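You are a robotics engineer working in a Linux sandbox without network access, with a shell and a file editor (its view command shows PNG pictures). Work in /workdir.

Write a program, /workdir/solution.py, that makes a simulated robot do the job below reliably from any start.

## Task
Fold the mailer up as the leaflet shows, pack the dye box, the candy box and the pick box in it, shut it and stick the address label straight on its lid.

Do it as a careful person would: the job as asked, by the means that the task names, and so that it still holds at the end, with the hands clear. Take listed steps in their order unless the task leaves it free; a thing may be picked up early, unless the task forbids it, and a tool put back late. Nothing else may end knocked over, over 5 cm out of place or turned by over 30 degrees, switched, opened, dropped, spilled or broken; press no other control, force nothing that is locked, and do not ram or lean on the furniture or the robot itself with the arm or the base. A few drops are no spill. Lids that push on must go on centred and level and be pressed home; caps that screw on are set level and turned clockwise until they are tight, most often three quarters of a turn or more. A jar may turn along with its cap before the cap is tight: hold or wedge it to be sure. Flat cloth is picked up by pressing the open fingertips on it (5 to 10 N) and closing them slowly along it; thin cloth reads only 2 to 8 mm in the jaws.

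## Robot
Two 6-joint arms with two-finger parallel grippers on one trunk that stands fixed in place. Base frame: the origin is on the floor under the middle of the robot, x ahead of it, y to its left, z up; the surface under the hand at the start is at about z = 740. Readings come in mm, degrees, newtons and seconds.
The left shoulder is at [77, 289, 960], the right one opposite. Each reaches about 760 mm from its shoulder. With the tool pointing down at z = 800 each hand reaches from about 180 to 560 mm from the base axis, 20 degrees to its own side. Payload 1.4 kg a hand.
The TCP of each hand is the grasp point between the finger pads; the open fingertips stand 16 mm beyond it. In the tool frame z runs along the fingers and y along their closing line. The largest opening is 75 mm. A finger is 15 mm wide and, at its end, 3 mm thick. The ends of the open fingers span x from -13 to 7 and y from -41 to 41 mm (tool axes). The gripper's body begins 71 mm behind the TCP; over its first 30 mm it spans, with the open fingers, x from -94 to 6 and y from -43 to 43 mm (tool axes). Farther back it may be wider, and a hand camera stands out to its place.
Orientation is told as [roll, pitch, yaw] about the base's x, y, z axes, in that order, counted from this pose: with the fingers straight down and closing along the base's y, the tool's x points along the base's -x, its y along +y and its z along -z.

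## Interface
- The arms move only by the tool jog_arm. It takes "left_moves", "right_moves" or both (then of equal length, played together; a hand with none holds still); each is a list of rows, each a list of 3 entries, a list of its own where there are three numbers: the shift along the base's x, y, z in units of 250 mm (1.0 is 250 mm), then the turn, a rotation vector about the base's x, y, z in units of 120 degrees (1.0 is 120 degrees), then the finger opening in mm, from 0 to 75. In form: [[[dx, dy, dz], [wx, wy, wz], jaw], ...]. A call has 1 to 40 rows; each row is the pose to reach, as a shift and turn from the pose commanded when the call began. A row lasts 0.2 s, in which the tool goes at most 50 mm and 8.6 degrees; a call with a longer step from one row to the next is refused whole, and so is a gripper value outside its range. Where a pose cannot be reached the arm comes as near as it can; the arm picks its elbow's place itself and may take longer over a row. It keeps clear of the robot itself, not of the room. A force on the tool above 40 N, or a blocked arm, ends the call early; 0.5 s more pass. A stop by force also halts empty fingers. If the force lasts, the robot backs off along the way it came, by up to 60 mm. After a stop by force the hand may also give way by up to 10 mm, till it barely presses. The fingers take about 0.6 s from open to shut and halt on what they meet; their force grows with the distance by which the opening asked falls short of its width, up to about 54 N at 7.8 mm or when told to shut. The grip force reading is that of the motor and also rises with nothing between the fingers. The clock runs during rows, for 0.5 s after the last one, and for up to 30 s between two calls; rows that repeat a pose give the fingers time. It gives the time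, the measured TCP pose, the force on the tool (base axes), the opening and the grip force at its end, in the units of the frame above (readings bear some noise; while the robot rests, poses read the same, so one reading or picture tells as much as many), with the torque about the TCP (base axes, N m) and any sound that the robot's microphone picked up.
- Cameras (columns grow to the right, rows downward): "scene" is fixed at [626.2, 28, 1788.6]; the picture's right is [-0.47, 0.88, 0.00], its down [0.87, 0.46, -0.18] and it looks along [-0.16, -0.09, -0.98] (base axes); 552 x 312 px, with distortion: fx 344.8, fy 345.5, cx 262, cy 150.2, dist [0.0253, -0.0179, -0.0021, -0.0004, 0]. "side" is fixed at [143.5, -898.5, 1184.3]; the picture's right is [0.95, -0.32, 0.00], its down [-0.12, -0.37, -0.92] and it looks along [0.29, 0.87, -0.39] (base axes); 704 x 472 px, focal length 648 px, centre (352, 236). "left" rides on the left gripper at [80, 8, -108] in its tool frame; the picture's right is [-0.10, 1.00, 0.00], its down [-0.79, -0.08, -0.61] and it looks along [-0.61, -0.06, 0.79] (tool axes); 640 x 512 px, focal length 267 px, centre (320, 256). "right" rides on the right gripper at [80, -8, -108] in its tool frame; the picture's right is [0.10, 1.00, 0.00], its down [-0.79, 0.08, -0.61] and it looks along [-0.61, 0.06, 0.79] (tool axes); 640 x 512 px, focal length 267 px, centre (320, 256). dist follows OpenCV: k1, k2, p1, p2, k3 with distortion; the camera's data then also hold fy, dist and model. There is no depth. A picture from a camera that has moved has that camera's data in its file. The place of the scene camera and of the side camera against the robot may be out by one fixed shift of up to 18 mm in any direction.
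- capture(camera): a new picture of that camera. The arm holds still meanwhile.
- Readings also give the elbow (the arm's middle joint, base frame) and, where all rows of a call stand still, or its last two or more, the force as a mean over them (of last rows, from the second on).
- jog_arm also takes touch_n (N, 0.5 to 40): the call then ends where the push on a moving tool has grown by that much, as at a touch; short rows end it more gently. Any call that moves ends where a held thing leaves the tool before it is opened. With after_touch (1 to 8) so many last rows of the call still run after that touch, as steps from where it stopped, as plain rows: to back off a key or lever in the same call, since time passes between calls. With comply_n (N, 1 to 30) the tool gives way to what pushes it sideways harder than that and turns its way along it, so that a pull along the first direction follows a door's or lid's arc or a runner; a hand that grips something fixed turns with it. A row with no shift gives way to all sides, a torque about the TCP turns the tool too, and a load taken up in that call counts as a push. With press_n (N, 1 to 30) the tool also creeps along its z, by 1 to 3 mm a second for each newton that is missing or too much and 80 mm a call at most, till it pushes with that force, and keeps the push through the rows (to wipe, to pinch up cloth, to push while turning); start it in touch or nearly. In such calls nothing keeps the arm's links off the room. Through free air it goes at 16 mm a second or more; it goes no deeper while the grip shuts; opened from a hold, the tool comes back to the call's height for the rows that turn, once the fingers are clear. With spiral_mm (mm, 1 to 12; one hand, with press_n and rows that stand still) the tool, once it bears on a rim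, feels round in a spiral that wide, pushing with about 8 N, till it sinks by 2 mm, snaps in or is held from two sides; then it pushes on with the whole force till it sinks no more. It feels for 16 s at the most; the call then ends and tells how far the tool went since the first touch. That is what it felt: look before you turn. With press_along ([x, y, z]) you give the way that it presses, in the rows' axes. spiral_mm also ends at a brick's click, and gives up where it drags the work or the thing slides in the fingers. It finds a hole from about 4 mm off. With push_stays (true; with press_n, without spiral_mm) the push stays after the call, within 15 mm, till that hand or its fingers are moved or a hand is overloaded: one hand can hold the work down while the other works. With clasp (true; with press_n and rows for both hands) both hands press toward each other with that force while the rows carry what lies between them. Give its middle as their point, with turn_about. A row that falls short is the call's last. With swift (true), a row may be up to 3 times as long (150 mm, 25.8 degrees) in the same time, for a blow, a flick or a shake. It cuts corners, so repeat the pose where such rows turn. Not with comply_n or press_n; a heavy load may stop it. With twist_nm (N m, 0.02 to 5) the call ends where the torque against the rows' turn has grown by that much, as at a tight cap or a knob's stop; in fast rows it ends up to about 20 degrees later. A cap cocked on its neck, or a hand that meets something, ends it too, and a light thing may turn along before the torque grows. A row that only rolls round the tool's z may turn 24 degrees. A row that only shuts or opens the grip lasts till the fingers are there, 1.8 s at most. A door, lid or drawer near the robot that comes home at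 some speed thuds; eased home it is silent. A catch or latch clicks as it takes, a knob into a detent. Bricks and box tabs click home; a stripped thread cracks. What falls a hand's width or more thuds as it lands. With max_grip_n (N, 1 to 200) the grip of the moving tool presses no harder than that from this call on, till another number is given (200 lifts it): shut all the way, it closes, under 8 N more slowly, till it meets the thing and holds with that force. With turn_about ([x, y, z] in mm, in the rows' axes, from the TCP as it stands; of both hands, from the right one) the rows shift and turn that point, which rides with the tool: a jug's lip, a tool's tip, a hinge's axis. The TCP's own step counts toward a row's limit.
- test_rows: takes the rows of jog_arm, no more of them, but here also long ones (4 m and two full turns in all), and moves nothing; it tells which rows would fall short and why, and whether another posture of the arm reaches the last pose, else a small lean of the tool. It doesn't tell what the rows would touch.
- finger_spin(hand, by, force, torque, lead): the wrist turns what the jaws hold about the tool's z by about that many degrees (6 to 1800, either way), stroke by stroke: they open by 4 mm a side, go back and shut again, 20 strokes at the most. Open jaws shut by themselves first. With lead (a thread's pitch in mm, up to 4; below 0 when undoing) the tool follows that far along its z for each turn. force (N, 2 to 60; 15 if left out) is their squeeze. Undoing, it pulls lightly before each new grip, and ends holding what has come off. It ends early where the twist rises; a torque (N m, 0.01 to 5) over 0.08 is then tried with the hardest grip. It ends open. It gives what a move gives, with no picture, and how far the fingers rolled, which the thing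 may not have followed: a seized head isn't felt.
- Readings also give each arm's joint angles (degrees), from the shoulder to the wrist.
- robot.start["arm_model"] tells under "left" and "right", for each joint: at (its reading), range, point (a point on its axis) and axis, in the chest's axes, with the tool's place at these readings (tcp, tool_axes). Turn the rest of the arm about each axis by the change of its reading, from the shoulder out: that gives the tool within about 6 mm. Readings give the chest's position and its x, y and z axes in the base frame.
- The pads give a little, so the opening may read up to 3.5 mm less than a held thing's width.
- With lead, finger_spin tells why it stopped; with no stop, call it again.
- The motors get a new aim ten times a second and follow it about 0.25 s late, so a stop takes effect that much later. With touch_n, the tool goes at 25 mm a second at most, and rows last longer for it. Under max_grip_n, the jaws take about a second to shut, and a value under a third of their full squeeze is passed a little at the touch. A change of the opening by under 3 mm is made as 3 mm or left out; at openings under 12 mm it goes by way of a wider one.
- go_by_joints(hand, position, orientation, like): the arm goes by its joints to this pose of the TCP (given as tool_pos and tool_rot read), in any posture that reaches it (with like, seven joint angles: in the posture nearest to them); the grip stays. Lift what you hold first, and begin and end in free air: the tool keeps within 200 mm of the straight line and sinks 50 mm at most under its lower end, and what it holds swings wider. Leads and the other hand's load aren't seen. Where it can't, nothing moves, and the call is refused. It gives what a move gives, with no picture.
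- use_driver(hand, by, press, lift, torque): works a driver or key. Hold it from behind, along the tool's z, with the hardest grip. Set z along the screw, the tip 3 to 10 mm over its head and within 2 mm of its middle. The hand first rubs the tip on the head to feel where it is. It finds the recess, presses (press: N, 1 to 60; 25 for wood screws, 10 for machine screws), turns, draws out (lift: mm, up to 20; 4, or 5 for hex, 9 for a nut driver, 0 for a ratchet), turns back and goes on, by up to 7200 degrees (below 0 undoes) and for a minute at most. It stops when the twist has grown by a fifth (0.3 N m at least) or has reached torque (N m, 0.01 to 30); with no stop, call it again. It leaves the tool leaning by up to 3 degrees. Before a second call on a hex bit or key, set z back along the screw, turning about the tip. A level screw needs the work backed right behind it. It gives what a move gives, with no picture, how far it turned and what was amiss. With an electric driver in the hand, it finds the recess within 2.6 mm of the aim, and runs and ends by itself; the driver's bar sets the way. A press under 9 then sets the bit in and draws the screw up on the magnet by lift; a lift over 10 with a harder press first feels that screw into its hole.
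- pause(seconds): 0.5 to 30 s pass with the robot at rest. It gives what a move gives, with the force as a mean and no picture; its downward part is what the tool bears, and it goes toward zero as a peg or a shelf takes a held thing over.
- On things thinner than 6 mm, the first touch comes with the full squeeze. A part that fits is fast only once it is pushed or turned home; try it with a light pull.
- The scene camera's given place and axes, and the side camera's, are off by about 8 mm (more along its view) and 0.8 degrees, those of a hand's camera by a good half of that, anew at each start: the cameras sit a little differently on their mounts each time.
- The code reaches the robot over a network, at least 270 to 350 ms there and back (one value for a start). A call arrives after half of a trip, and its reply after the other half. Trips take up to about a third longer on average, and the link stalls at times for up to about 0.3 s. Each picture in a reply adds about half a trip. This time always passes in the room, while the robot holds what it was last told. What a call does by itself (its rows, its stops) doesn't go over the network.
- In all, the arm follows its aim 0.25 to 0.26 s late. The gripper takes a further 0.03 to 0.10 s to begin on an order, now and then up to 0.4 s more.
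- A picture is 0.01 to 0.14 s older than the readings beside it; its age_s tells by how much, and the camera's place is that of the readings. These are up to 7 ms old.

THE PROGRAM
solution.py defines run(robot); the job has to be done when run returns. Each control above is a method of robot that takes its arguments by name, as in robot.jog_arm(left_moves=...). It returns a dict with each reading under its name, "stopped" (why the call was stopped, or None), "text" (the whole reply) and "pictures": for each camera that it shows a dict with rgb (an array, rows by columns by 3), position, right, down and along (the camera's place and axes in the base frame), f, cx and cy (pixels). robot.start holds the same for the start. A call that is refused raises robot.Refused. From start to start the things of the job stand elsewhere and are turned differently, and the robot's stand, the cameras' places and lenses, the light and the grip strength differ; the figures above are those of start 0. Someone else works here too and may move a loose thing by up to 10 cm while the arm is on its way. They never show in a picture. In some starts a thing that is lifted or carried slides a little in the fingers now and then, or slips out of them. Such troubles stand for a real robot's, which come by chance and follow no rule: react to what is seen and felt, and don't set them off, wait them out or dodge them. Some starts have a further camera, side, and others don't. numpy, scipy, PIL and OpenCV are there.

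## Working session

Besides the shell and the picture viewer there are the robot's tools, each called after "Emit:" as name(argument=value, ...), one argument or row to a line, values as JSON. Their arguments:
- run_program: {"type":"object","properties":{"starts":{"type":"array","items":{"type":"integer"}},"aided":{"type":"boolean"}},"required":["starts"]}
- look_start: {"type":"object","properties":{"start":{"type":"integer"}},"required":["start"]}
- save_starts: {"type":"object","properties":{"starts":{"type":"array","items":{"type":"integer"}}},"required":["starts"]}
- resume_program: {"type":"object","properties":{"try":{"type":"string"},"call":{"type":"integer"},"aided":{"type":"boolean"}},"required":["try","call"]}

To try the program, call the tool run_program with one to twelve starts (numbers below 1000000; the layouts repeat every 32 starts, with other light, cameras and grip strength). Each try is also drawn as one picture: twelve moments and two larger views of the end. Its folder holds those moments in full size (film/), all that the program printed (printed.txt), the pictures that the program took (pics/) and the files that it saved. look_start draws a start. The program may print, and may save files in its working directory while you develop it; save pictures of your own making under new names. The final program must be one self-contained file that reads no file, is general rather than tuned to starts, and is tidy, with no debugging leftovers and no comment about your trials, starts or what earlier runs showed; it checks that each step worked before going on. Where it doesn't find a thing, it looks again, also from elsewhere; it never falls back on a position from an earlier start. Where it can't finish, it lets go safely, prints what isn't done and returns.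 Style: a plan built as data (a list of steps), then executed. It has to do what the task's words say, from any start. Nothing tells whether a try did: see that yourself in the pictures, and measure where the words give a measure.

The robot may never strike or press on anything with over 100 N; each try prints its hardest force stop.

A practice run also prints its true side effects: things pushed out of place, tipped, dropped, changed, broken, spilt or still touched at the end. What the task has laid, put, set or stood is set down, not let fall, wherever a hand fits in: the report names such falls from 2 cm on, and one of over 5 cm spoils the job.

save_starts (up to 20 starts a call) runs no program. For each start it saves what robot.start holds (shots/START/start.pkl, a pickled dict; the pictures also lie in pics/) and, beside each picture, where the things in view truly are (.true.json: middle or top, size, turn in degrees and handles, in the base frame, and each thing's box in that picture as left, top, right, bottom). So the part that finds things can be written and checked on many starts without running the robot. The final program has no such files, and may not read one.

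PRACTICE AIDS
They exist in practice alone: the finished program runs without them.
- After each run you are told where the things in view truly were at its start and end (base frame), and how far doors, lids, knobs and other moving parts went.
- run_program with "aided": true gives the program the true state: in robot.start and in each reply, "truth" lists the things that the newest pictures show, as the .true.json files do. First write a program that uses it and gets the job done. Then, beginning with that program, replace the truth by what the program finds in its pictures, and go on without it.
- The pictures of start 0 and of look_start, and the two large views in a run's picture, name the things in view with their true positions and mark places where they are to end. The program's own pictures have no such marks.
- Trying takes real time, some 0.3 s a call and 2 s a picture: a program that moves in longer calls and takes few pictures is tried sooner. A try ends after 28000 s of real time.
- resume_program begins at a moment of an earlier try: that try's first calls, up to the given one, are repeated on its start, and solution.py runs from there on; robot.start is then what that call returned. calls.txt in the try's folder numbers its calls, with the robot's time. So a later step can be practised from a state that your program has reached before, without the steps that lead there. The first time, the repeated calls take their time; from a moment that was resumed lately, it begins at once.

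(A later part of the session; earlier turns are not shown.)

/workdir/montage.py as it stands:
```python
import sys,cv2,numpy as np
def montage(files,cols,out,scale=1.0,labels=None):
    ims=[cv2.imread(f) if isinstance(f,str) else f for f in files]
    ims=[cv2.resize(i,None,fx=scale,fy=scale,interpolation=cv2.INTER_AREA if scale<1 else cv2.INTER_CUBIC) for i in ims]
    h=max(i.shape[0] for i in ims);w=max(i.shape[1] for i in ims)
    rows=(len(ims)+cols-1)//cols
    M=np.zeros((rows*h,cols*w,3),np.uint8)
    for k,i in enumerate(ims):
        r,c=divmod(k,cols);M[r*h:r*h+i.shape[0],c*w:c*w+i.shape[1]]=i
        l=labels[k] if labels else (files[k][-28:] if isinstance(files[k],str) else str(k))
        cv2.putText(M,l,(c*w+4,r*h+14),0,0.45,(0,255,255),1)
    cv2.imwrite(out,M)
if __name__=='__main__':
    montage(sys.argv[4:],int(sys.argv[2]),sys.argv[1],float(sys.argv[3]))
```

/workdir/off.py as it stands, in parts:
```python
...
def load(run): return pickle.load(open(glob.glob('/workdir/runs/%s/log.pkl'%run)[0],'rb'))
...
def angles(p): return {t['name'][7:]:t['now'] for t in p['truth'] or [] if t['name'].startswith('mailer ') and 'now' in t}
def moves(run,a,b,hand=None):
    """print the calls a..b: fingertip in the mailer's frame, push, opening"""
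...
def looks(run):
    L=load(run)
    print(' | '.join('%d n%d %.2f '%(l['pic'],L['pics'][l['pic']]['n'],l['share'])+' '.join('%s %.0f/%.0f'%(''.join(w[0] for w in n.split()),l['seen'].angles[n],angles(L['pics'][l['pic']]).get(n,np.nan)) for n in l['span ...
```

Emit:
run_program(
  starts=[28,7,18,25],
  aided=true,
)

```text
start 28: the program ran to its end; ended at 555 s after 296 calls; force stops 2, the hardest at 40 N; side effects: none; picture: runs/112_start28/film.png
truly, at the start (base frame, mm): mailer middle [398.0, -48.0, 741.0], turned -91.0 degrees; dye box middle [297.0, 176.0, 748.0], turned -103.0 degrees; mailer inside top [402.0, -48.0, 743.0], turned -91.0 degrees; candy box middle [419.0, 259.0, 748.0], turned -114.0 degrees; pick box middle [312.0, -389.0, 748.0], turned 175.0 degrees; address label middle [557.0, -285.0, 815.0], turned -121.0 degrees; mailer left front ear middle [308.0, 79.0, 741.0], turned to -0.0 degrees (shut 90.0, open 0.0); mailer right front ear middle [303.0, -173.0, 741.0], turned to -0.0 degrees (shut 90.0, open 0.0); mailer right outer wall middle [396.0, -187.0, 741.0], turned to -0.0 degrees (shut 90.0, open 0.0); mailer right wall top middle [395.0, -225.0, 741.0], turned to 0.0 degrees (shut 90.0, open 0.0); mailer left wall top middle [401.0, 128.0, 741.0], turned to 0.0 degrees (shut 90.0, open 0.0); mailer left outer wall middle [400.0, 90.0, 741.0], turned to -0.0 degrees (shut 90.0, open 0.0); mailer right inner wall middle [395.0, -263.0, 741.0], turned to 0.0 degrees (shut 90.0, open 0.0); mailer left inner wall middle [402.0, 166.0, 741.0], turned to 0.0 degrees (shut 90.0, open 0.0); mailer right back ear middle [489.0, -176.0, 741.0], turned to 0.0 degrees (shut 90.0, open 0.0); mailer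 front wall middle [304.0, -47.0, 741.0], turned to 0.0 degrees (shut 90.0, open 0.0)
truly, at the end (base frame, mm): mailer middle [376.0, -34.0, 742.0], turned -89.0 degrees; dye box middle [531.0, 222.0, 748.0], turned 90.0 degrees; mailer inside top [380.0, -34.0, 743.0], turned -89.0 degrees; candy box middle [636.0, 241.0, 748.0], turned -179.0 degrees; pick box middle [312.0, -389.0, 748.0], turned 175.0 degrees; address label middle [557.0, -285.0, 815.0], turned -121.0 degrees; fresh egg middle [318.0, 356.0, 772.0], turned -90.0 degrees; fresh egg middle [390.0, 356.0, 772.0], turned -90.0 degrees; fresh egg middle [318.0, 418.0, 772.0], turned -90.0 degrees; fresh egg middle [390.0, 418.0, 772.0], turned -90.0 degrees; pulp tray middle [354.0, 418.0, 749.0], turned -90.0 degrees; mailer right inner wall middle [381.0, -247.0, 752.0], turned to 18.0 degrees (shut 90.0, open 0.0); fresh egg middle [318.0, 480.0, 772.0], turned -90.0 degrees; fresh egg middle [390.0, 480.0, 772.0], turned -90.0 degrees; mailer right wall top middle [380.0, -211.0, 742.0], turned to -0.9 degrees (shut 90.0, open 0.0); mailer left inner wall middle [370.0, 179.0, 751.0], turned to 17.4 degrees (shut 90.0, open 0.0)
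truly, parts that move: mailer left front ear turns from 90 (shut) to 0 (open) degrees: -0 at the start, -0 to 0.1 on the way, 0.1 at the end; mailer right front ear turns from 90 (shut) to 0 (open) degrees: -0 at the start, -0 to 1.1 on the way, 0.9 at the end; mailer right outer wall turns from 90 (shut) to 0 (open) degrees: -0 at the start, -0.1 to 0.8 on the way, 0.3 at the end; mailer right wall top turns from 90 (shut) to 0 (open) degrees: 0 at the start, -1.3 to 3 on the way, -0.9 at the end; mailer left wall top turns from 90 (shut) to 0 (open) degrees: 0 at the start, -1 to 5 on the way, -1 at the end; mailer left outer wall turns from 90 (shut) to 0 (open) degrees: -0 at the start, -0.1 to 0.2 on the way, 0.1 at the end; mailer right inner wall turns from 90 (shut) to 0 (open) degrees: 0 at the start, 0 to 43.6 on the way, 18 at the end; mailer left inner wall turns from 90 (shut) to 0 (open) degrees: 0 at the start, 0 to 42.4 on the way, 17.4 at the end
0 survey n47 t74 M 395,-48,-91 d-3,0,0 
1 lay_out n138 t259 M 375,-35,-90 d-2,1,1 LBE=64
2 fold_back_ear n198 t378 M 373,-34,-90 d-1,0,0 RBE=87
3 crease_inner_wall n211 t404 M 368,-34,-89 d-3,0,0 RIW=18
4 fold_back_ear n229 t438 M 369,-34,-89 d-2,-0,0 LBE=87
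5 crease_inner_wall n243 t464 M 366,-34,-89 d-4,0,0 LIW=18
Could not fold the front wall: the right hand was stopped: stopped in row 3 (right hand): the force on the tool passed its limit at 40 N (the readings are from after the stop); the commanded pose is now the measured one
   n 253 ['fold_front_wall:1575', 'raise_leaf:1463', 'stroke:1431']
Could not fold the front wall: the right hand was stopped: stopped in row 6 (right hand): the force on the tool passed its limit at 40 N (the readings are from after the stop); the commanded pose is now the measured one
   n 284 ['fold_front_wall:1575', 'raise_leaf:1463', 'stroke:1435']
FAILED 6 n 294 RuntimeError('step') []
end M 369,-33,-89 d-7,1,0 RIW=18 RBE=87 LIW=17 LBE=87 real 611

start 7: the program ran to its end; ended at 594 s after 316 calls; force stops 1, the hardest at 40 N; side effects: ec cup2 was pushed out of place; ec lid was pushed out of place; picture: runs/112_start7/film.png
truly, at the start (base frame, mm): mailer middle [313.0, -97.0, 741.0], turned -90.0 degrees; dye box middle [461.0, 221.0, 748.0], turned 178.0 degrees; mailer inside top [317.0, -97.0, 743.0], turned -90.0 degrees; candy box middle [470.0, 99.0, 748.0], turned -95.0 degrees; pick box middle [462.0, -398.0, 748.0], turned -116.0 degrees; address label middle [569.0, -409.0, 815.0], turned -86.0 degrees; fresh egg middle [268.0, 430.0, 772.0], turned -90.0 degrees; fresh egg middle [268.0, 368.0, 772.0], turned -90.0 degrees; fresh egg middle [340.0, 430.0, 772.0], turned -90.0 degrees; fresh egg middle [340.0, 368.0, 772.0], turned -90.0 degrees; fresh egg middle [268.0, 306.0, 772.0], turned -90.0 degrees; pulp tray middle [304.0, 368.0, 749.0], turned -90.0 degrees; fresh egg middle [340.0, 306.0, 772.0], turned -90.0 degrees;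 rack handle middle [257.0, 505.0, 762.0], turned -90.0 degrees; water beaker middle [382.0, 488.0, 773.0], turned -90.0 degrees; mailer right wall top middle [312.0, -273.0, 741.0], turned to 0.0 degrees (shut 90.0, open 0.0)
truly, at the end (base frame, mm): mailer middle [464.0, 139.0, 761.0], turned -60.0 degrees; dye box middle [531.0, 287.0, 748.0], turned -122.0 degrees; mailer inside top [468.0, 141.0, 762.0], turned -60.0 degrees; candy box middle [723.0, 210.0, 748.0], turned -67.0 degrees; pick box middle [429.0, -395.0, 748.0], turned -122.0 degrees; address label middle [569.0, -409.0, 815.0], turned -86.0 degrees; mailer left inner wall middle [361.0, 321.0, 800.0], turned to 15.9 degrees (shut 90.0, open 0.0); mailer left wall top middle [378.0, 291.0, 784.0], turned to 1.3 degrees (shut 90.0, open 0.0); fresh egg middle [338.0, 366.0, 772.0], turned -91.0 degrees; fresh egg middle [336.0, 307.0, 772.0], turned -89.0 degrees; fresh egg middle [268.0, 306.0, 772.0], turned -90.0 degrees; fresh egg middle [268.0, 368.0, 772.0], turned -90.0 degrees; mailer left outer wall middle [396.0, 258.0, 777.0], turned to 4.2 degrees (shut 90.0, open 0.0); mailer left front ear middle [330.0, 204.0, 799.0], turned to -1.2 degrees (shut 90.0, open 0.0); fresh egg middle [340.0, 430.0, 772.0], turned -90.0 degrees; pulp tray middle [304.0, 368.0, 749.0], turned -90.0 degrees
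truly, parts that move: mailer right wall top turns from 90 (shut) to 0 (open) degrees: 0 at the start, -1.3 to 2.4 on the way, -0.7 at the end; mailer right inner wall turns from 90 (shut) to 0 (open) degrees: 0 at the start, 0 to 45 on the way, 18.1 at the end; mailer right outer wall turns from 90 (shut) to 0 (open) degrees: -0 at the start, -0.1 to 0.5 on the way, 0.3 at the end; mailer right back ear turns from 90 (shut) to 0 (open) degrees: 0 at the start, 0 to 159.8 on the way, 87.2 at the end; mailer right lid wing turns from 90 (shut) to 0 (open) degrees: 0 at the start, 0 to 0.7 on the way, 0.7 at the end; mailer left outer wall turns from 90 (shut) to 0 (open) degrees: -0 at the start, -0.1 to 4.2 on the way, 4.2 at the end; mailer left back ear turns from 90 (shut) to 0 (open) degrees: 0 at the start, 0 to 158.6 on the way, 86.8 at the end; mailer left wall top turns from 90 (shut) to 0 (open) degrees: 0 at the start, -0.8 to 1.3 on the way, 1.3 at the end
0 survey n47 t74 M 308,-93,-89 d-5,4,1 
1 lay_out n146 t273 M 332,-92,-90 d-4,5,0 RBE=69
2 fold_back_ear n163 t306 M 332,-91,-90 d-4,5,0 RBE=88
3 crease_inner_wall n176 t331 M 330,-93,-89 d-4,4,1 RIW=19
4 fold_back_ear n236 t450 M 336,-98,-90 d-3,4,1 LBE=87
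5 crease_inner_wall n250 t476 M 333,-101,-90 d-7,5,1 LIW=15
Could not fold the front wall: the left hand was stopped: stopped in row 2 (left hand): the force on the tool passed its limit at 40 N (the readings are from after the stop); the commanded pose is now the measured one
   n 288 ['fold_front_wall:1575', 'raise_leaf:1463', 'stroke:1431']
   look 53 n 300 share 0.01 FW 102/nan
   look 53 n 300 share 0.32 FW 48/nan
   look 54 n 302 share 0.29 FW 49/nan
Could not fold the front wall: the mailer is not to be found
   n 304 ['fold_front_wall:1575', 'raise_leaf:1461', 'look_at_leaf:1454']
FAILED 6 n 314 RuntimeError('step') []
end M 342,-100,-90 d-122,-239,-30 RIW=18 RBE=87 LOW=4 LBE=87 FW=27 LIW=16 real 655

start 18: the program ran to its end; ended at 807 s after 410 calls; force stops 2, the hardest at 40 N; side effects: none; picture: runs/112_start18/film.png
truly, at the start (base frame, mm): mailer middle [354.0, -52.0, 741.0], turned -74.0 degrees; dye box middle [370.0, 246.0, 748.0], turned -12.0 degrees; mailer inside top [357.0, -51.0, 743.0], turned -74.0 degrees; candy box middle [491.0, 242.0, 748.0], turned -127.0 degrees; pick box middle [468.0, -352.0, 748.0], turned 160.0 degrees; address label middle [573.0, -320.0, 815.0], turned -86.0 degrees; mailer left outer wall middle [315.0, 81.0, 741.0], turned to -0.0 degrees (shut 90.0, open 0.0); mailer left wall top middle [305.0, 118.0, 741.0], turned to 0.0 degrees (shut 90.0, open 0.0); mailer left inner wall middle [294.0, 154.0, 741.0], turned to 0.0 degrees (shut 90.0, open 0.0); mailer left back ear middle [408.0, 95.0, 741.0], turned to 0.0 degrees (shut 90.0, open 0.0); mailer left front ear middle [230.0, 43.0, 741.0], turned to -0.0 degrees (shut 90.0, open 0.0); mailer back wall middle [444.0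, -27.0, 741.0], turned to -0.0 degrees (shut 90.0, open 0.0); mailer front wall middle [263.0, -78.0, 741.0], turned to 0.0 degrees (shut 90.0, open 0.0); mailer left lid wing middle [500.0, 112.0, 741.0], turned to 0.0 degrees (shut 90.0, open 0.0); mailer lid middle [533.0, -1.0, 741.0], turned to -0.0 degrees (shut 90.0, open 0.0); mailer right outer wall middle [392.0, -186.0, 741.0], turned to -0.0 degrees (shut 90.0, open 0.0)
truly, at the end (base frame, mm): mailer middle [369.0, -13.0, 778.0], turned -95.0 degrees; dye box middle [572.0, 201.0, 748.0], turned -120.0 degrees; mailer inside top [373.0, -14.0, 777.0], turned -95.0 degrees; candy box middle [491.0, 242.0, 748.0], turned -127.0 degrees; pick box middle [468.0, -352.0, 748.0], turned 160.0 degrees; address label middle [573.0, -320.0, 815.0], turned -86.0 degrees; fresh egg middle [318.0, 406.0, 772.0], turned -90.0 degrees; fresh egg middle [390.0, 406.0, 772.0], turned -90.0 degrees; mailer right inner wall middle [358.0, -226.0, 788.0], turned to 19.8 degrees (shut 90.0, open 0.0); fresh egg middle [318.0, 468.0, 772.0], turned -90.0 degrees; mailer right wall top middle [353.0, -190.0, 778.0], turned to 0.9 degrees (shut 90.0, open 0.0); mailer left inner wall middle [395.0, 198.0, 787.0], turned to 17.6 degrees (shut 90.0, open 0.0); pulp tray middle [354.0, 468.0, 749.0], turned -90.0 degrees; mailer right front ear middle [353.0, -114.0, 831.0], turned to 87.0 degrees (shut 90.0, open 0.0); mailer right outer wall middle [357.0, -151.0, 778.0], turned to 0.0 degrees (shut 90.0, open 0.0); fresh egg middle [318.0, 530.0, 772.0], turned -90.0 degrees
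truly, parts that move: mailer left outer wall turns from 90 (shut) to 0 (open) degrees: -0 at the start, -0.9 to 2.6 on the way, 0.3 at the end; mailer left wall top turns from 90 (shut) to 0 (open) degrees: 0 at the start, -1.6 to 2.2 on the way, 0.9 at the end; mailer left inner wall turns from 90 (shut) to 0 (open) degrees: 0 at the start, 0 to 44.3 on the way, 17.6 at the end; mailer left back ear turns from 90 (shut) to 0 (open) degrees: 0 at the start, 0 to 158.7 on the way, 87.2 at the end; mailer left front ear turns from 90 (shut) to 0 (open) degrees: -0 at the start, -44.7 to 156.9 on the way, 87.6 at the end; mailer back wall turns from 90 (shut) to 0 (open) degrees: -0 at the start, -0.2 to 88.3 on the way, 38.6 at the end; mailer front wall turns from 90 (shut) to 0 (open) degrees: 0 at the start, 0 to 152.4 on the way, 81 at the end; mailer left lid wing turns from 90 (shut) to 0 (open) degrees: 0 at the start, 0 to 1.3 on the way, 1.1 at the end
0 survey n51 t78 M 352,-56,-74 d-2,-4,-0 
1 lay_out n128 t229 M 348,-49,-88 d0,-4,-0 RBE=65
2 fold_back_ear n145 t262 M 349,-49,-88 d1,-4,-0 RBE=88
3 crease_inner_wall n158 t286 M 343,-51,-87 d-2,-5,-0 RIW=19
4 fold_back_ear n220 t405 M 340,-46,-90 d-0,-4,-0 LBE=87
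5 crease_inner_wall n234 t431 M 334,-47,-91 d-3,-4,-0 LIW=18
Could not fold the front wall: the right hand was stopped: stopped in row 16 (right hand): the force on the tool passed its limit at 40 N (the readings are from after the stop); the commanded pose is now the measured one
   n 257 ['fold_front_wall:1575', 'raise_leaf:1463', 'stroke:1435']
   look 52 n 269 share 0.81 FW 22/29
6 fold_front_wall n315 t620 M 362,-43,-99 d-1,-3,-1 RFE=-24 FW=86
7 fold_front_ear n333 t667 M 363,-46,-98 d-1,-5,-0 RFE=87 LFE=-24
8 fold_front_ear n350 t712 M 363,-44,-98 d-1,-3,-0 LFE=88
9 raise_back_wall n371 t753 M 360,-44,-99 d-3,-3,-1 LBE=91 RBE=90 BW=88
Could not roll the right wall: the right hand was stopped: stopped in row 6 (right hand): the force on the tool passed its limit at 40 N (the readings are from after the stop); the commanded pose is now the measured one
   n 379 ['fold_right_wall:1697', 'roll_wall:1663', 'go:366']
   look 66 n 393 share 0.25 RIW 1/20
   look 66 n 393 share 0.10 RIW 9/20
   look 67 n 395 share 0.25 RIW 42/20
Could not roll the right wall: the mailer is not to be found
   n 397 ['fold_right_wall:1697', 'roll_wall:1659', 'look:1135']
FAILED 10 n 408 RuntimeError('step') []
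end M 387,-49,-90 d18,-36,5 LIW=18 LBE=95 RIW=20 RBE=90 RFE=87 LFE=92 BW=88 FW=81 real 989

start 25: the program ran to its end; ended at 802 s after 395 calls; force stops 1, the hardest at 40 N; side effects: none; picture: runs/112_start25/film.png
truly, at the start (base frame, mm): mailer middle [381.0, -57.0, 741.0], turned -88.0 degrees; dye box middle [292.0, 290.0, 748.0], turned 80.0 degrees; mailer inside top [385.0, -57.0, 743.0], turned -88.0 degrees; candy box middle [541.0, 200.0, 748.0], turned 72.0 degrees; pick box middle [265.0, -307.0, 748.0], turned 70.0 degrees; address label middle [562.0, -318.0, 815.0], turned -86.0 degrees; mailer left front ear middle [284.0, 67.0, 741.0], turned to -0.0 degrees (shut 90.0, open 0.0); mailer left outer wall middle [376.0, 82.0, 741.0], turned to -0.0 degrees (shut 90.0, open 0.0); mailer left wall top middle [375.0, 120.0, 741.0], turned to 0.0 degrees (shut 90.0, open 0.0); mailer left inner wall middle [374.0, 158.0, 741.0], turned to 0.0 degrees (shut 90.0, open 0.0); mailer front wall middle [287.0, -60.0, 741.0], turned to 0.0 degrees (shut 90.0, open 0.0); mailer left back ear middle [469.0, 72.0, 741.0], turned to 0.0 degrees (shut 90.0, open 0.0); mailer right front ear middle [292.0, -186.0, 741.0], turned to -0.0 degrees (shut 90.0, open 0.0); mailer right wall top middle [386.0, -234.0, 741.0], turned to 0.0 degrees (shut 90.0, open 0.0); mailer right outer wall middle [385.0, -195.0, 741.0], turned to -0.0 degrees (shut 90.0, open 0.0); mailer right inner wall middle [387.0, -271.0, 741.0], turned to 0.0 degrees (shut 90.0, open 0.0)
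truly, at the end (base frame, mm): mailer middle [396.0, 23.0, 741.0], turned -97.0 degrees; dye box middle [292.0, 290.0, 748.0], turned 80.0 degrees; mailer inside top [400.0, 23.0, 743.0], turned -97.0 degrees; candy box middle [541.0, 200.0, 748.0], turned 72.0 degrees; pick box middle [428.0, -385.0, 748.0], turned -2.0 degrees; address label middle [562.0, -318.0, 815.0], turned -86.0 degrees; fresh egg middle [340.0, 406.0, 772.0], turned -90.0 degrees; fresh egg middle [268.0, 406.0, 772.0], turned -90.0 degrees; fresh egg middle [340.0, 468.0, 772.0], turned -90.0 degrees; fresh egg middle [268.0, 468.0, 772.0], turned -90.0 degrees; pulp tray middle [304.0, 468.0, 749.0], turned -90.0 degrees; mailer right inner wall middle [376.0, -141.0, 832.0], turned to 19.2 degrees (shut 90.0, open 0.0); mailer left inner wall middle [422.0, 235.0, 751.0], turned to 15.4 degrees (shut 90.0, open 0.0); fresh egg middle [340.0, 530.0, 772.0], turned -90.0 degrees; fresh egg middle [268.0, 530.0, 772.0], turned -90.0 degrees; mailer left wall top middle [417.0, 199.0, 742.0], turned to 0.6 degrees (shut 90.0, open 0.0)
truly, parts that move: mailer left front ear turns from 90 (shut) to 0 (open) degrees: -0 at the start, -44.3 to 157.3 on the way, 87.7 at the end; mailer left outer wall turns from 90 (shut) to 0 (open) degrees: -0 at the start, -0.7 to 2.9 on the way, 0 at the end; mailer left wall top turns from 90 (shut) to 0 (open) degrees: 0 at the start, -1.3 to 1.9 on the way, 0.6 at the end; mailer left inner wall turns from 90 (shut) to 0 (open) degrees: 0 at the start, 0 to 44.1 on the way, 15.4 at the end; mailer front wall turns from 90 (shut) to 0 (open) degrees: 0 at the start, 0 to 152.3 on the way, 81 at the end; mailer left back ear turns from 90 (shut) to 0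 (open) degrees: 0 at the start, 0 to 159.5 on the way, 87.6 at the end; mailer right front ear turns from 90 (shut) to 0 (open) degrees: -0 at the start, -44.3 to 157.5 on the way, 87.7 at the end; mailer right wall top turns from 90 (shut) to 0 (open) degrees: 0 at the start, -3.2 to 4.1 on the way, 1.3 at the end
0 survey n47 t74 M 383,-59,-89 d2,-2,-1 
1 lay_out n67 t116 M 383,-59,-89 d2,-2,-1 
2 fold_back_ear n125 t231 M 383,-59,-88 d2,-2,-1 RBE=87
3 crease_inner_wall n138 t256 M 378,-61,-86 d2,-3,-0 RIW=19
4 fold_back_ear n184 t347 M 376,-57,-87 d3,-1,0 LBE=88
5 crease_inner_wall n198 t372 M 373,-57,-87 d1,-1,-0 LIW=18
Could not fold the front wall: the right hand was stopped: stopped in row 3 (right hand): the force on the tool passed its limit at 40 N (the readings are from after the stop); the commanded pose is now the measured one
   n 245 ['fold_front_wall:1575', 'raise_leaf:1463', 'stroke:1431']
   heard 255 thud
6 fold_front_wall n291 t587 M 368,-44,-97 d4,-1,-0 RFE=-24 FW=85
7 fold_front_ear n309 t634 M 368,-46,-97 d3,-2,-0 RFE=88 LFE=-24
8 fold_front_ear n325 t678 M 365,-44,-96 d3,-0,-0 LFE=88 RLW=11
   look 55 n 328 share 0.76 BW -1/0 RBE 92/86
9 raise_back_wall n346 t719 M 362,-49,-96 d0,-4,1 RBE=90 LBE=92 BW=87
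Could not roll the right wall: the right wall did not click home
   n 364 ['fold_right_wall:1697', 'roll_wall:1677']
   look 60 n 378 share 0.33 RIW 31/19
   look 60 n 378 share 0.25 RIW 42/19
   look 61 n 380 share 0.28 RIW 42/19
Could not roll the right wall: the mailer is not to be found
   n 382 ['fold_right_wall:1697', 'roll_wall:1659', 'look:1135']
FAILED 10 n 393 RuntimeError('step') []
end M 408,15,-90 d12,-8,7 RFE=88 ROW=49 LIW=15 RIW=19 RBE=88 LBE=94 LFE=94 BW=88 FW=86 RLW=9 real 1003
```

```bash
cd /workdir && cat > t.py <<'E'
from off import *
print('28');moves('112_start28',244,294);looks('112_start28')
print('7');moves('112_start7',251,302)
E
python3 t.py | cut -c1-170
```

```text
28
244 468 travel:396  l tip [373.2 -23.9 198.7] jaw 0.0 push [-0. -2.  3.] F [-3.  0. -0.]  
245 472 travel:396  l tip [374.5 -27.1 199.3] jaw 0.0 push [-1. -1.  2.] F [-3.  0. -1.] r tip [144.1   6.  170.7] jaw 0.0 push [-1.  1. -3.] F [3. 0. 1.]  
247 474 travel:396  r tip [  51.2 -100.3   81.3] jaw 75.1 push [ -2.   4. -11.] F [-0.  0.  1.]  
248 475 stroke:1421  r tip [ 51.9 -99.4  23.4] jaw 75.1 push [ -3.   4. -15.] F [-2. -0.  2.]  
249 477 miss:436  r tip [ 49.1 -96.7  11.2] jaw 75.1 push [ -1.   2. -11.] F [-1. -0.  2.]  
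250 479 settle:443  r tip [ 52.1 -97.1   2. ] jaw 74.8 push [  1.  -0. -13.] F [-1.  1. 13.]  
251 480 settle:443  r tip [ 52.4 -97.2   1.2] jaw 74.8 push [  0.   0. -20.] F [-4.  1. 23.]  
252 482 settle:443   
253 483 stroke:1431  r tip [ 51.7 -93.1   2.6] jaw 66.4 push [0. 0. 0.] F [-1. -0.  8.]  stopped in row 3 (right hand): the force
255 484 nudge:402  l tip [373.1 -25.6 202.5] jaw 0.0 push [-0. -0.  2.] F [-1. -0. -3.]  
256 487 grip:399  l tip [373.3 -26.4 202.5] jaw 15.9 push [-0. -0.  2.] F [ 2.  1. -0.]  
257 488 nudge:402   
258 489 anchor:473   
259 490 nudge:402  r tip [ 51.9 -93.6   4.2] jaw 55.1 push [ 1. -2. 10.] F [ 1.  3. -1.]  
260 492 grip:399  r tip [ 52.2 -93.7   4.3] jaw 71.0 push [ 1. -2. 10.] F [ 2.  3. -2.]  
261 493 nudge:402  r tip [ 63.1 -96.   71.4] jaw 71.0 push [ 2. -3. 13.] F [-0.  0. -2.]  
262 494 anchor:473  r tip [ 63.1 -97.   71.3] jaw 71.0 push [-0.  0. -0.] F [-2. -2.  0.]  
263 498 travel:396  r tip [306.6 -41.5 198.1] jaw 71.0 push [-0. -2.  5.] F [-4.  0. -2.]  
264 502 travel:396  r tip [144.3   7.3 169.5] jaw 0.0 push [-1.  0. -0.] F [-4. -1. -1.]  
266 504 travel:396  r tip [ 52.9 -97.5  80.8] jaw 75.1 push [-1.  4. -9.] F [0. 0. 2.]  
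267 506 stroke:1421  r tip [ 53.4 -98.1  22.6] jaw 75.1 push [ -2.   4. -11.] F [0. 0. 2.]  
268 507 miss:436  r tip [ 49.8 -95.1  10.3] jaw 75.1 push [-1.  2. -7.] F [ 1. -1.  2.]  
269 509 settle:443  r tip [ 52.3 -96.2   1.7] jaw 74.8 push [  0.  -1. -12.] F [-4. -0. 12.]  
270 511 settle:443  r tip [ 52.6 -96.1   0.7] jaw 74.8 push [ -1.   0. -19.] F [-5.  0. 22.]  
271 512 settle:443   
272 514 stroke:1431  r tip [ 53.1 -95.4   0.4] jaw 71.6 push [ -0.   0. -21.] F [-10.   1.  24.]  
273 519 stroke:1435  r tip [ 53.7 -79.4  19.7] jaw 54.5 push [ -0.   1. -15.] F [-1.  0. 14.]  
274 521 stroke:1439  r tip [ 51.3 -85.8  27.5] jaw 66.7 push [-1.  1. -1.] F [1. 1. 1.]  
275 523 stroke:1440  r tip [ 52.  -98.8  90.2] jaw 74.8 push [-1.  2.  0.] F [ 2.  2. -1.]  
276 526 travel:396  r tip [144.9  10.3 169.9] jaw 0.0 push [-1. -1. -0.] F [-3. -1. -0.]  
278 528 travel:396  r tip [ 51.1 -98.9  79.7] jaw 75.1 push [-1.  4. -9.] F [ 1. -1.  2.]  
279 530 stroke:1421  r tip [ 50.2 -95.7  20.4] jaw 75.1 push [-0.  1. -3.] F [-1. -0.  2.]  
280 531 miss:436  r tip [ 49.9 -95.4   8.7] jaw 75.1 push [-0.  1. -4.] F [-1. -0.  1.]  
281 533 settle:443  r tip [ 51.9 -96.8   0.7] jaw 74.8 push [  1.  -1. -11.] F [-2.  2. 17.]  
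282 534 settle:443  r tip [ 52.1 -96.9   0.1] jaw 74.8 push [ -0.   1. -20.] F [-4.  1. 23.]  
283 537 stroke:1431  r tip [ 52.1 -94.8  -0.4] jaw 70.2 push [ -0.  -0. -18.] F [-7.  1. 25.]  
284 539 stroke:1435  r tip [ 50.9 -92.6   3.3] jaw 66.7 push [0. 0. 0.] F [-2.  0.  8.]  stopped in row 6 (right hand): the force
286 541 nudge:402  l tip [374.5 -28.4 206. ] jaw 15.9 push [-0. -1.  2.] F [-1. -0. -2.]  
287 542 grip:399  l tip [374.6 -28.7 206.2] jaw 31.9 push [-0. -0.  2.] F [ 2.  1. -0.]  
288 544 nudge:402  l tip [373.8 -29.3 206.4] jaw 31.9 push [-0. -0.  4.] F [ 1.  1. -2.]  
289 545 anchor:473   
290 546 nudge:402  r tip [ 50.6 -93.5   5. ] jaw 53.9 push [ 1. -1.  9.] F [ 2.  2. -2.]  
291 548 grip:399  r tip [ 51.1 -93.5   5. ] jaw 69.9 push [ 1. -1.  9.] F [ 1.  3. -2.]  
292 550 nudge:402  r tip [ 62.6 -94.4  73. ] jaw 69.9 push [ 1. -2.  9.] F [ 0.  1. -2.]  
293 551 anchor:473   
294 554 travel:396  r tip [305.  -42.7 198.5] jaw 69.9 push [  -6.   36. -322.] F [-4.  0. -2.]  
26 n82 0.97 lbe 0/0 | 27 n84 0.95 lbe 0/0 | 28 n96 0.94 lbe 20/20 | 29 n110 0.94 lbe 30/31 | 30 n127 0.96 lbe 69/69 | 31 n129 0.97 lbe 69/69 | 32 n138 0.98 lbe 65/64 | 33
7
251 481 travel:396  l tip [140.1  10.7 170.9] jaw 0.0 push [ 0. -1. -1.] F [-4.  2. -1.]  
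253 484 travel:396  l tip [ 51.3 -95.7  79.5] jaw 75.1 push [-1.  1. -3.] F [-1.  4.  0.]  
254 485 stroke:1421  l tip [ 53.8 -96.3  23.5] jaw 75.1 push [-4.  2. -9.] F [1. 0. 1.]  
255 487 miss:436  l tip [ 49.7 -94.7  11.3] jaw 75.1 push [-2.  1. -7.] F [-1.  1.  2.]  
256 489 settle:443  l tip [ 52.9 -95.   -0.5] jaw 74.8 push [  2.  -1. -10.] F [ 2. -3. 16.]  
257 490 settle:443  l tip [ 53.6 -95.1  -1. ] jaw 74.8 push [  1.  -0. -16.] F [ 1. -2. 20.]  
258 492 settle:443   
259 493 settle:443   
260 495 stroke:1431  l tip [ 53.6 -95.1  -1.6] jaw 71.8 push [ -2.   1. -22.] F [-4.  0. 24.]  
261 500 stroke:1435  l tip [ 53.8 -83.6  22. ] jaw 65.9 push [ -3.   2. -20.] F [-4. -3. 18.]  
262 502 stroke:1439  l tip [ 51.  -88.8  28.9] jaw 74.5 push [-2.  1. -2.] F [ 6. -6.  1.]  
263 504 stroke:1440  l tip [ 52.6 -99.7  90. ] jaw 74.8 push [-2.  3. -0.] F [ 2. -3.  0.]  
264 506 travel:396  l tip [142.1  11.7 168.2] jaw 0.0 push [ 0. -1.  3.] F [ 0.  0. -2.]  
266 509 travel:396  l tip [ 51.5 -96.9  81.8] jaw 75.1 push [-2.  2. -6.] F [-2.  3. -0.]  
267 510 stroke:1421  l tip [ 53.7 -97.9  26.2] jaw 75.1 push [ -5.   2. -13.] F [0. 1. 1.]  
268 512 miss:436  l tip [ 49.1 -95.9  13.4] jaw 75.1 push [ -2.   1. -10.] F [0. 0. 2.]  
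269 513 stroke:1429  l tip [ 52.1 -90.3  11. ] jaw 75.1 push [-1.  1. -5.] F [-2.  3.  1.]  
270 516 settle:443  l tip [ 53.9 -91.9  -0.1] jaw 74.8 push [  1.  -4. -11.] F [-2.  1. 14.]  
271 517 settle:443   
272 518 settle:443   
273 519 settle:443   
274 527 stroke:1431  l tip [ 54.5 -90.6  -1.6] jaw 71.6 push [ -1.  -3. -19.] F [-2. -2. 23.]  
275 531 stroke:1435  l tip [ 55.  -77.5  21.3] jaw 63.2 push [ -2.   2. -19.] F [-3. -4. 16.]  
276 533 stroke:1439  l tip [ 51.6 -80.6  29.7] jaw 74.8 push [-3. -0. -5.] F [ 3. -3.  4.]  
277 535 stroke:1440  l tip [ 51.7 -93.6  89.5] jaw 75.1 push [-2.  3.  0.] F [ 3. -4.  0.]  
278 538 travel:396  l tip [140.6  12.9 169.4] jaw 0.0 push [-1. -0.  1.] F [ 4. -2. -0.]  
280 540 travel:396  l tip [ 52.4 -92.3  82.1] jaw 75.1 push [-2.  2. -7.] F [-3.  3.  1.]  
281 541 stroke:1421  l tip [ 54.7 -93.1  24. ] jaw 75.1 push [-4.  2. -8.] F [ 1. -0.  2.]  
282 543 miss:436  l tip [ 50.7 -92.1  11. ] jaw 75.1 push [-1.  0. -4.] F [0. 1. 2.]  
283 544 stroke:1429  l tip [ 50.2 -87.9   9.9] jaw 75.1 push [ 0.  0. -2.] F [-3.  3.  2.]  
284 547 settle:443  l tip [ 52.  -90.4  -0.1] jaw 74.8 push [  1.  -4. -11.] F [-0. -0. 15.]  
285 548 settle:443  l tip [ 52.3 -90.6  -0.9] jaw 74.8 push [ -0.  -3. -16.] F [-1.  0. 19.]  
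286 549 settle:443  l tip [ 52.4 -90.3  -1.5] jaw 74.8 push [ -1.  -3. -18.] F [-2. -0. 23.]  
287 550 settle:443   
288 552 stroke:1431  l tip [ 51.3 -87.8   0.8] jaw 71.8 push [0. 0. 0.] F [-0. -2.  6.]  stopped in row 2 (left hand): the force 
290 554 nudge:402  l tip [ 45.4 -69.1  12.2] jaw 2.2 push [ 1. -6. -6.] F [ 0.  3. 17.]  
291 555 grip:399  l tip [ 46.8 -75.9   7.4] jaw 18.9 push [ 3. -5.  1.] F [ 0. -2.  9.]  
292 557 nudge:402  l tip [ 64.1 -89.8  67.8] jaw 18.6 push [ 3. -2. 11.] F [ 0. -1. -3.]  
293 558 anchor:473   
294 562 travel:396  l tip [438.9 -14.5 202.2] jaw 16.7 push [0. 0. 0.] F [ 0.  0. -1.]  stopped in row 12 (left hand): the held 
295 564 nudge:402  r tip [237.9  -8.4 203. ] jaw 20.0 push [-0. -1.  3.] F [-2.  1. -1.]  
296 565 grip:399  r tip [237.9  -8.9 203.3] jaw 35.9 push [-0. -0.  2.] F [4. 0. 1.]  
297 567 nudge:402   
298 568 anchor:473   
299 572 travel:396  r tip [141.4   8.8 170.8] jaw 0.0 push [-1.  1. -3.] F [ 1. -0.  0.]  
301 575 travel:396  r tip [ 263.4 -336.5  228.5] jaw 0.0 push [-0. -0.  4.] F [-0.  1. -1.]  
```

View /workdir/runs/112_start7/film.png

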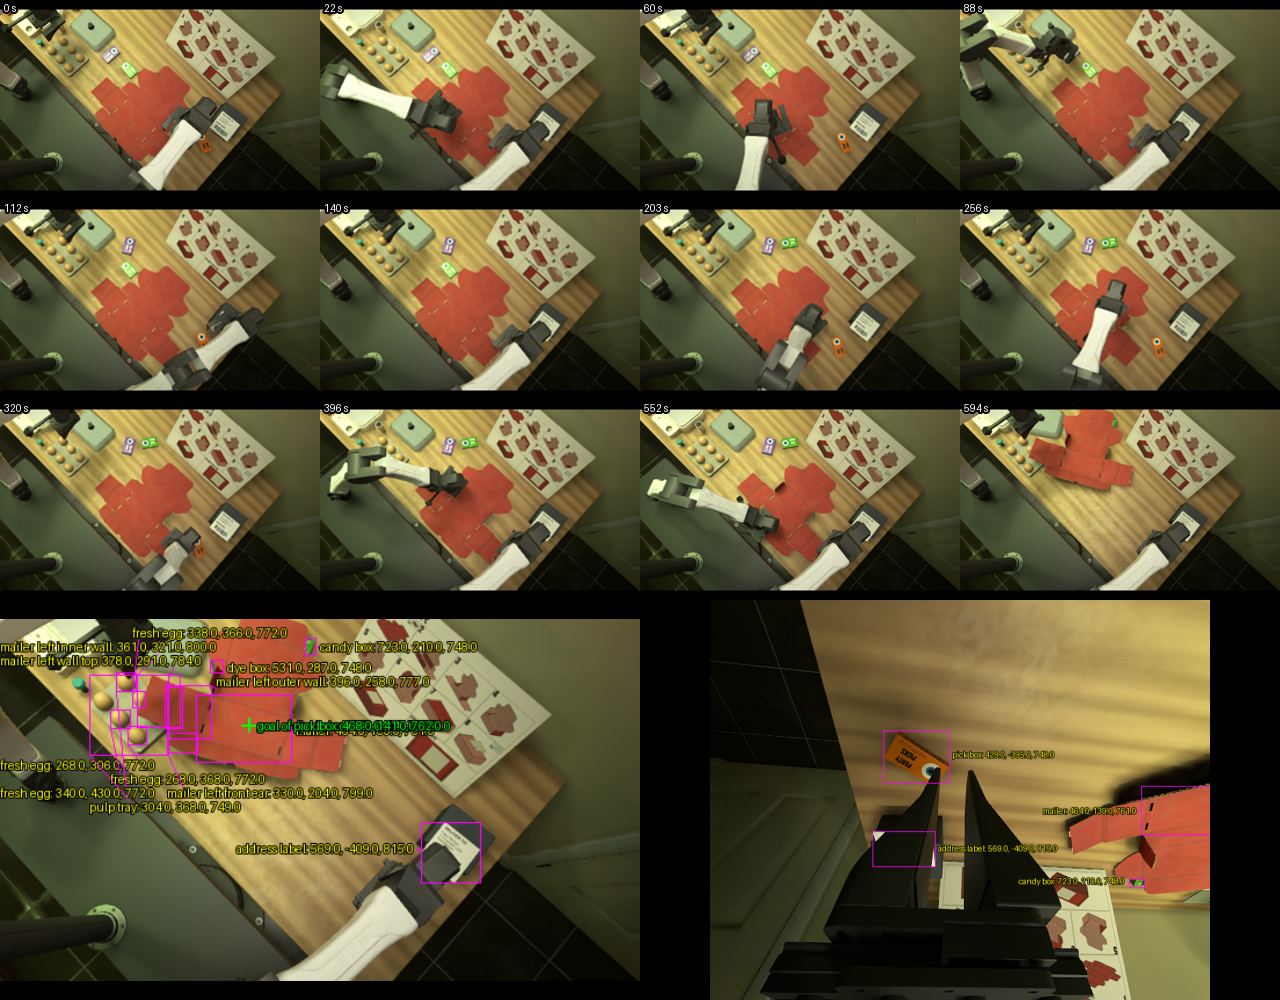

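```bash
cd /workdir && cat > t.py <<'E'
from off import *
def lk(run,a,b):
    L=load(run)
    print(' | '.join('%d n%d %.2f '%(l['pic'],L['pics'][l['pic']]['n'],l['share'])+' '.join('%s %.0f/%.0f'%(''.join(w[0] for w in n.split()),l['seen'].angles[n],angles(L['pics'][l['pic']]).get(n,np.nan)) for n in l['spans']) for l in L['looks'] if a<=L['pics'][l['pic']]['n']<=b))
lk('112_start28',240,300);lk('112_start7',250,300)
print('18');lk('112_start18',234,315);moves('112_start18',237,300)
print('25');lk('112_start25',198,291);moves('112_start25',201,275)
E
python3 t.py | grep -v -E "travel:|stroke:1421|nudge|anchor|grip:" | cut -c1-150
```

```text
47 n243 0.87 liw 18/18 | 48 n246 0.90 fw -3/nan | 50 n265 0.90 fw -1/nan | 51 n277 0.89 fw -2/nan
48 n250 0.86 liw 14/15 | 49 n252 0.93 fw -2/nan | 50 n265 0.93 fw 15/nan | 51 n279 0.91 fw 24/27 | 53 n300 0.01 fw 102/nan | 53 n300 0.32 fw 48/nan
18
48 n234 0.85 liw 17/18 | 49 n237 0.85 fw -4/nan | 50 n249 0.81 fw 11/nan | 52 n269 0.81 fw 22/29 | 53 n282 0.78 fw 32/35 | 54 n298 0.88 fw 65/65 | 55 
240 443 miss:436  r tip [ 49.4 -94.8   9.8] jaw 74.3 push [-1.  1. -6.] F [-0. -1.  2.]  
241 445 settle:443  r tip [ 52.4 -96.3   1.7] jaw 74.3 push [ 1. -1. -9.] F [-4.  0.  9.]  
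242 446 settle:443  r tip [ 53.2 -96.4   0.5] jaw 74.1 push [ -0.   1. -18.] F [-5.  0. 20.]  
243 448 settle:443   
244 450 stroke:1431  r tip [ 53.4 -93.8  -0. ] jaw 67.2 push [ -1.   0. -20.] F [-5.  2. 27.]  
245 455 stroke:1435  r tip [ 53.4 -81.7  23.3] jaw 66.4 push [ -1.   1. -21.] F [-2.  4. 18.]  
246 457 stroke:1439  r tip [ 51.7 -87.7  29.5] jaw 74.8 push [-1.  1. -2.] F [5. 2. 3.]  
247 458 stroke:1440  r tip [  50.6 -100.4   89.9] jaw 75.0 push [-0.  3.  1.] F [ 2.  2. -0.]  
252 466 miss:436  r tip [ 49.5 -97.7  10.1] jaw 75.0 push [-0.  1. -5.] F [ 0. -1.  2.]  
253 467 stroke:1429  r tip [ 49.9 -89.7   9.3] jaw 75.0 push [ 1.  0. -1.] F [-3. -2.  1.]  
254 470 settle:443  r tip [ 53.5 -93.    1.6] jaw 74.9 push [-0. -3. -8.] F [-3.  1. 16.]  
255 471 settle:443   
256 478 stroke:1431  r tip [ 53.4 -91.    0.7] jaw 68.6 push [ -1.  -3. -17.] F [-2.  1. 21.]  
257 482 stroke:1435  r tip [ 54.1 -86.2  18. ] jaw 64.1 push [0. 0. 0.] F [2. 2. 5.]  stopped in row 16 (right hand): the forc
272 507 miss:436  r tip [ 50.3 -90.1   9.8] jaw 75.0 push [-0.  1. -3.] F [0. 0. 2.]  
273 508 stroke:1429  r tip [ 50.6 -88.1   8.9] jaw 75.0 push [0. 0. 0.] F [-2. -2.  2.]  
274 510 settle:443  r tip [ 51.8 -90.6   1.5] jaw 75.0 push [ 1. -4. -8.] F [ 0.  2. 11.]  
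275 512 settle:443  r tip [ 51.7 -90.7   0.9] jaw 74.9 push [ -0.  -3. -18.] F [-2. -1. 20.]  
276 513 settle:443   
277 515 stroke:1431  r tip [ 52.  -86.9  -0.2] jaw 65.0 push [ -1.  -3. -19.] F [-4.  1. 26.]  
278 520 stroke:1435  r tip [ 52.8 -75.   21. ] jaw 56.4 push [ -1.   3. -18.] F [-3.  3. 14.]  
279 522 stroke:1439  r tip [ 50.8 -79.   28.5] jaw 68.7 push [-1.  1. -4.] F [5. 2. 1.]  
280 524 stroke:1440  r tip [ 51.2 -93.4  91.5] jaw 74.8 push [-1.  3. -4.] F [ 2.  2. -0.]  
285 531 miss:436  r tip [ 49.9 -88.4   9.4] jaw 74.8 push [-0.  1. -2.] F [-0. -0.  2.]  
286 532 stroke:1429  r tip [ 50.2 -87.8   9.3] jaw 74.8 push [ 0.  1. -1.] F [-1. -1.  1.]  
287 534 settle:443  r tip [ 51.8 -90.8   1.7] jaw 74.8 push [ 0. -4. -9.] F [ 2.  2. 11.]  
288 536 settle:443  r tip [ 52.2 -90.6   1. ] jaw 74.5 push [ -1.  -3. -19.] F [-2. -0. 20.]  
289 537 settle:443   
290 540 stroke:1431  r tip [ 51.8 -79.3   0.2] jaw 44.7 push [ -0.  -5. -15.] F [ 2.  0. 20.]  
291 544 stroke:1435  r tip [ 56.5 -54.4   4.4] jaw 2.7 push [ -1.   0. -11.] F [-4.  2.  8.]  
292 547 stroke:1442  r tip [ 59.9 -68.2   3.7] jaw 2.1 push [ -4.   4. -17.] F [ 1. -5. 17.]  
293 550 stroke:1443  r tip [ 59.  -60.8   3.5] jaw 2.0 push [ -3.   3. -11.] F [-5. -2.  9.]  
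294 553 stroke:1445  r tip [ 58.5 -66.1   4.2] jaw 2.0 push [ -4.   7. -16.] F [-2.  2. 12.]  
295 555 stroke:1446  r tip [ 53.1 -62.    4.3] jaw 23.9 push [-1.  1. -1.] F [-0. -1.  0.]  
296 556 stroke:1447  r tip [ 46.1 -69.8  89.6] jaw 23.9 push [ 4. -5. 10.] F [-0.  0. -2.]  
25
41 n198 0.92 liw 17/18 | 42 n201 0.93 fw -1/nan | 43 n212 0.92 fw 7/nan | 44 n224 0.91 fw 18/nan | 45 n237 0.90 fw 27/nan | 47 n257 0.75 fw 37/41 | 48
204 385 miss:436  r tip [ 48.7 -95.3  10. ] jaw 75.1 push [-0.  1. -6.] F [0. 0. 2.]  
205 387 settle:443  r tip [ 52.1 -97.2   1.9] jaw 74.9 push [  1.  -1. -11.] F [-0.  4. 13.]  
206 388 settle:443  r tip [ 52.7 -97.2   1.3] jaw 74.9 push [ -0.   1. -22.] F [-3.  2. 22.]  
207 391 stroke:1431  r tip [ 52.5 -95.6   1.1] jaw 69.5 push [ -0.   1. -21.] F [-5.  2. 22.]  
208 395 stroke:1435  r tip [ 54.2 -80.1  20.9] jaw 53.8 push [ -1.   2. -16.] F [-4.  2. 11.]  
209 397 stroke:1439  r tip [ 52.2 -85.1  28.6] jaw 66.1 push [-1.  1. -3.] F [4. 2. 1.]  
210 399 stroke:1440  r tip [ 50.9 -99.8  90.4] jaw 75.1 push [-1.  4. -2.] F [2. 1. 0.]  
215 407 miss:436  r tip [ 49.8 -99.1  10.8] jaw 74.9 push [-1.  2. -8.] F [ 0. -0.  2.]  
216 408 stroke:1429  r tip [ 49.5 -90.1  10.1] jaw 74.9 push [ 0.  0. -4.] F [-3. -1.  1.]  
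217 410 settle:443  r tip [ 52.  -92.8   2. ] jaw 74.9 push [ -0.  -3. -11.] F [-2.  1. 15.]  
218 412 settle:443  r tip [ 52.3 -93.    1.3] jaw 74.5 push [ -1.  -2. -20.] F [-3. -0. 25.]  
219 419 stroke:1431  r tip [ 52.  -92.    1.3] jaw 72.9 push [ -1.  -2. -20.] F [-3. -1. 23.]  
220 424 stroke:1435  r tip [ 53.1 -80.2  25.4] jaw 65.7 push [ -1.   2. -19.] F [-4.  1. 13.]  
221 425 stroke:1439  r tip [ 51.7 -83.3  31.7] jaw 74.5 push [-1. -0. -4.] F [6. 2. 2.]  
222 427 stroke:1440  r tip [ 50.2 -96.6  90.7] jaw 74.5 push [-1.  4. -2.] F [3. 0. 1.]  
227 435 miss:436  r tip [ 49.6 -94.9  11.2] jaw 74.7 push [-1.  2. -9.] F [-0. -0.  2.]  
228 436 stroke:1429  r tip [ 50.1 -87.6  10.2] jaw 74.7 push [ 0.  1. -4.] F [-3. -1.  2.]  
229 438 settle:443  r tip [ 52.1 -91.1   2.3] jaw 74.5 push [ -0.  -3. -13.] F [ 1.  1. 12.]  
230 440 settle:443  r tip [ 52.5 -91.    1.6] jaw 74.5 push [ -1.  -2. -20.] F [-2.  0. 22.]  
231 441 settle:443   
232 448 stroke:1431  r tip [ 52.5 -90.8   1.4] jaw 71.6 push [ -1.  -2. -22.] F [-1.  0. 23.]  
233 453 stroke:1435  r tip [ 53.2 -78.9  24.9] jaw 61.7 push [ -2.   4. -19.] F [-5.  1. 12.]  
234 455 stroke:1439  r tip [ 50.8 -79.5  31.4] jaw 73.6 push [-1. -0. -5.] F [4. 2. 3.]  
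235 457 stroke:1440  r tip [ 51.1 -93.   90.9] jaw 73.8 push [-1.  4. -3.] F [ 2.  1. -0.]  
240 464 miss:436  r tip [ 50.  -90.6  10.3] jaw 75.1 push [-0.  1. -5.] F [0. 0. 3.]  
241 465 stroke:1429  r tip [ 50.5 -88.6  10. ] jaw 75.1 push [ 0.  1. -4.] F [-2. -1.  1.]  
242 468 settle:443  r tip [ 51.6 -90.9   2.3] jaw 74.9 push [ -0.  -3. -13.] F [-2.  2. 14.]  
243 469 settle:443   
244 470 settle:443   
245 471 stroke:1431  r tip [ 50.9 -86.1   2.3] jaw 65.9 push [0. 0. 0.] F [-1. -1.  7.]  stopped in row 3 (right hand): the force
260 496 miss:436  r tip [ 49.7 -87.3  11.6] jaw 70.9 push [ -0.   2. -10.] F [0. 0. 3.]  
261 497 stroke:1429  r tip [ 50.5 -86.6  10.1] jaw 70.9 push [-0.  1. -5.] F [-3. -1.  0.]  
262 499 settle:443  r tip [ 50.9 -88.8   2.2] jaw 70.7 push [ -0.  -3. -11.] F [-0.  1. 17.]  
263 500 settle:443  r tip [ 51.1 -88.7   1.2] jaw 70.7 push [ -1.  -2. -19.] F [-2.  0. 26.]  
264 502 settle:443  r tip [ 51.3 -89.3   0.3] jaw 70.6 push [ -1.  -2. -20.] F [-5. -0. 26.]  
265 503 settle:443  r tip [ 51.9 -89.6  -0.5] jaw 70.6 push [ -1.  -1. -20.] F [-4.  1. 26.]  
266 506 stroke:1431  r tip [ 52.2 -76.9  -0.6] jaw 38.2 push [ -1.  -5. -14.] F [-1.  0. 26.]  
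267 511 stroke:1435  r tip [ 55.  -56.2   7.7] jaw 4.0 push [ -2.  -0. -17.] F [-2.  4. 14.]  
268 514 stroke:1442  r tip [ 57.9 -66.7   4.4] jaw 2.2 push [ -3.   5. -20.] F [ 1. -4. 16.]  
269 517 stroke:1443  r tip [ 58.8 -61.5   4.5] jaw 2.2 push [ -3.   3. -12.] F [-6. -1.  9.]  
270 520 stroke:1445  r tip [ 57.3 -65.3   4.4] jaw 2.2 push [ -3.   8. -19.] F [-1. -4. 13.]  
271 521 stroke:1446  r tip [ 54.7 -63.2   3.6] jaw 23.9 push [-2.  2. -2.] F [ 2. -0.  2.]  
272 522 stroke:1447  r tip [ 47.4 -68.8  88.9] jaw 24.1 push [ 2. -7. 11.] F [ 0. -0. -1.]  
```

```bash
cd /workdir && grep -n -i "def .*front\|def stroke\|def .*pop" ops*.py lib.py | head -20
```

```text
ops.py:23:def front_lift(d):
ops.py:28:def front_over(d):
ops.py:33:def front_ear(d,h):
ops.py:56:def front_stroke(d,h,u,top,out=0,N=20,b=3,g=14):
ops.py:65:def front_fork(d,h,u,a0,out=0,b=2,last=-30):
ops2.py:8:def stroke(d,h,at,top,N=20,g=11,tilts=(3,4.2,1.8,5)):
ops2.py:27:def front_twist(d,h,u=75,out=20,top=50,xc=340):
ops3.py:37:def front_ear(d,h,top=125):
ops4.py:5:def stroke(d,h,at,top,last,b=3):
ops4.py:75:def front_over(d,h,u=70,out=35,r=26,top=148,N=12,wait=0):
ops5.py:13:def front_over(d,h,u=70,out=35):
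ops5.py:19:def front_ear(d,h,top=140,z=28,r=44):
ops6.py:7:def S_front(h,u=50,out=10): return Site('front wall',(u,-59),(0,-1),69.5,Ry(out)@Rz(90)@BASE_R,1,3,11,22)
ops6.py:11:def stroke(d,h,S,top,last,b=3):
ops6.py:66:def front_ear(d,h,top=140,z=28,r=44,dbg=False):
ops6.py:76:def front_ear(d,h,top=148,r=44):
ops6.py:84:def front_up(d,h):
ops7.py:37:def front_ear(d,h,top=156,r=44):
ops7.py:141:def front_ear(d,h,top=150,r=32,z=30):
ops8.py:53:def front_hold(d,h,u=65,out=25):
```

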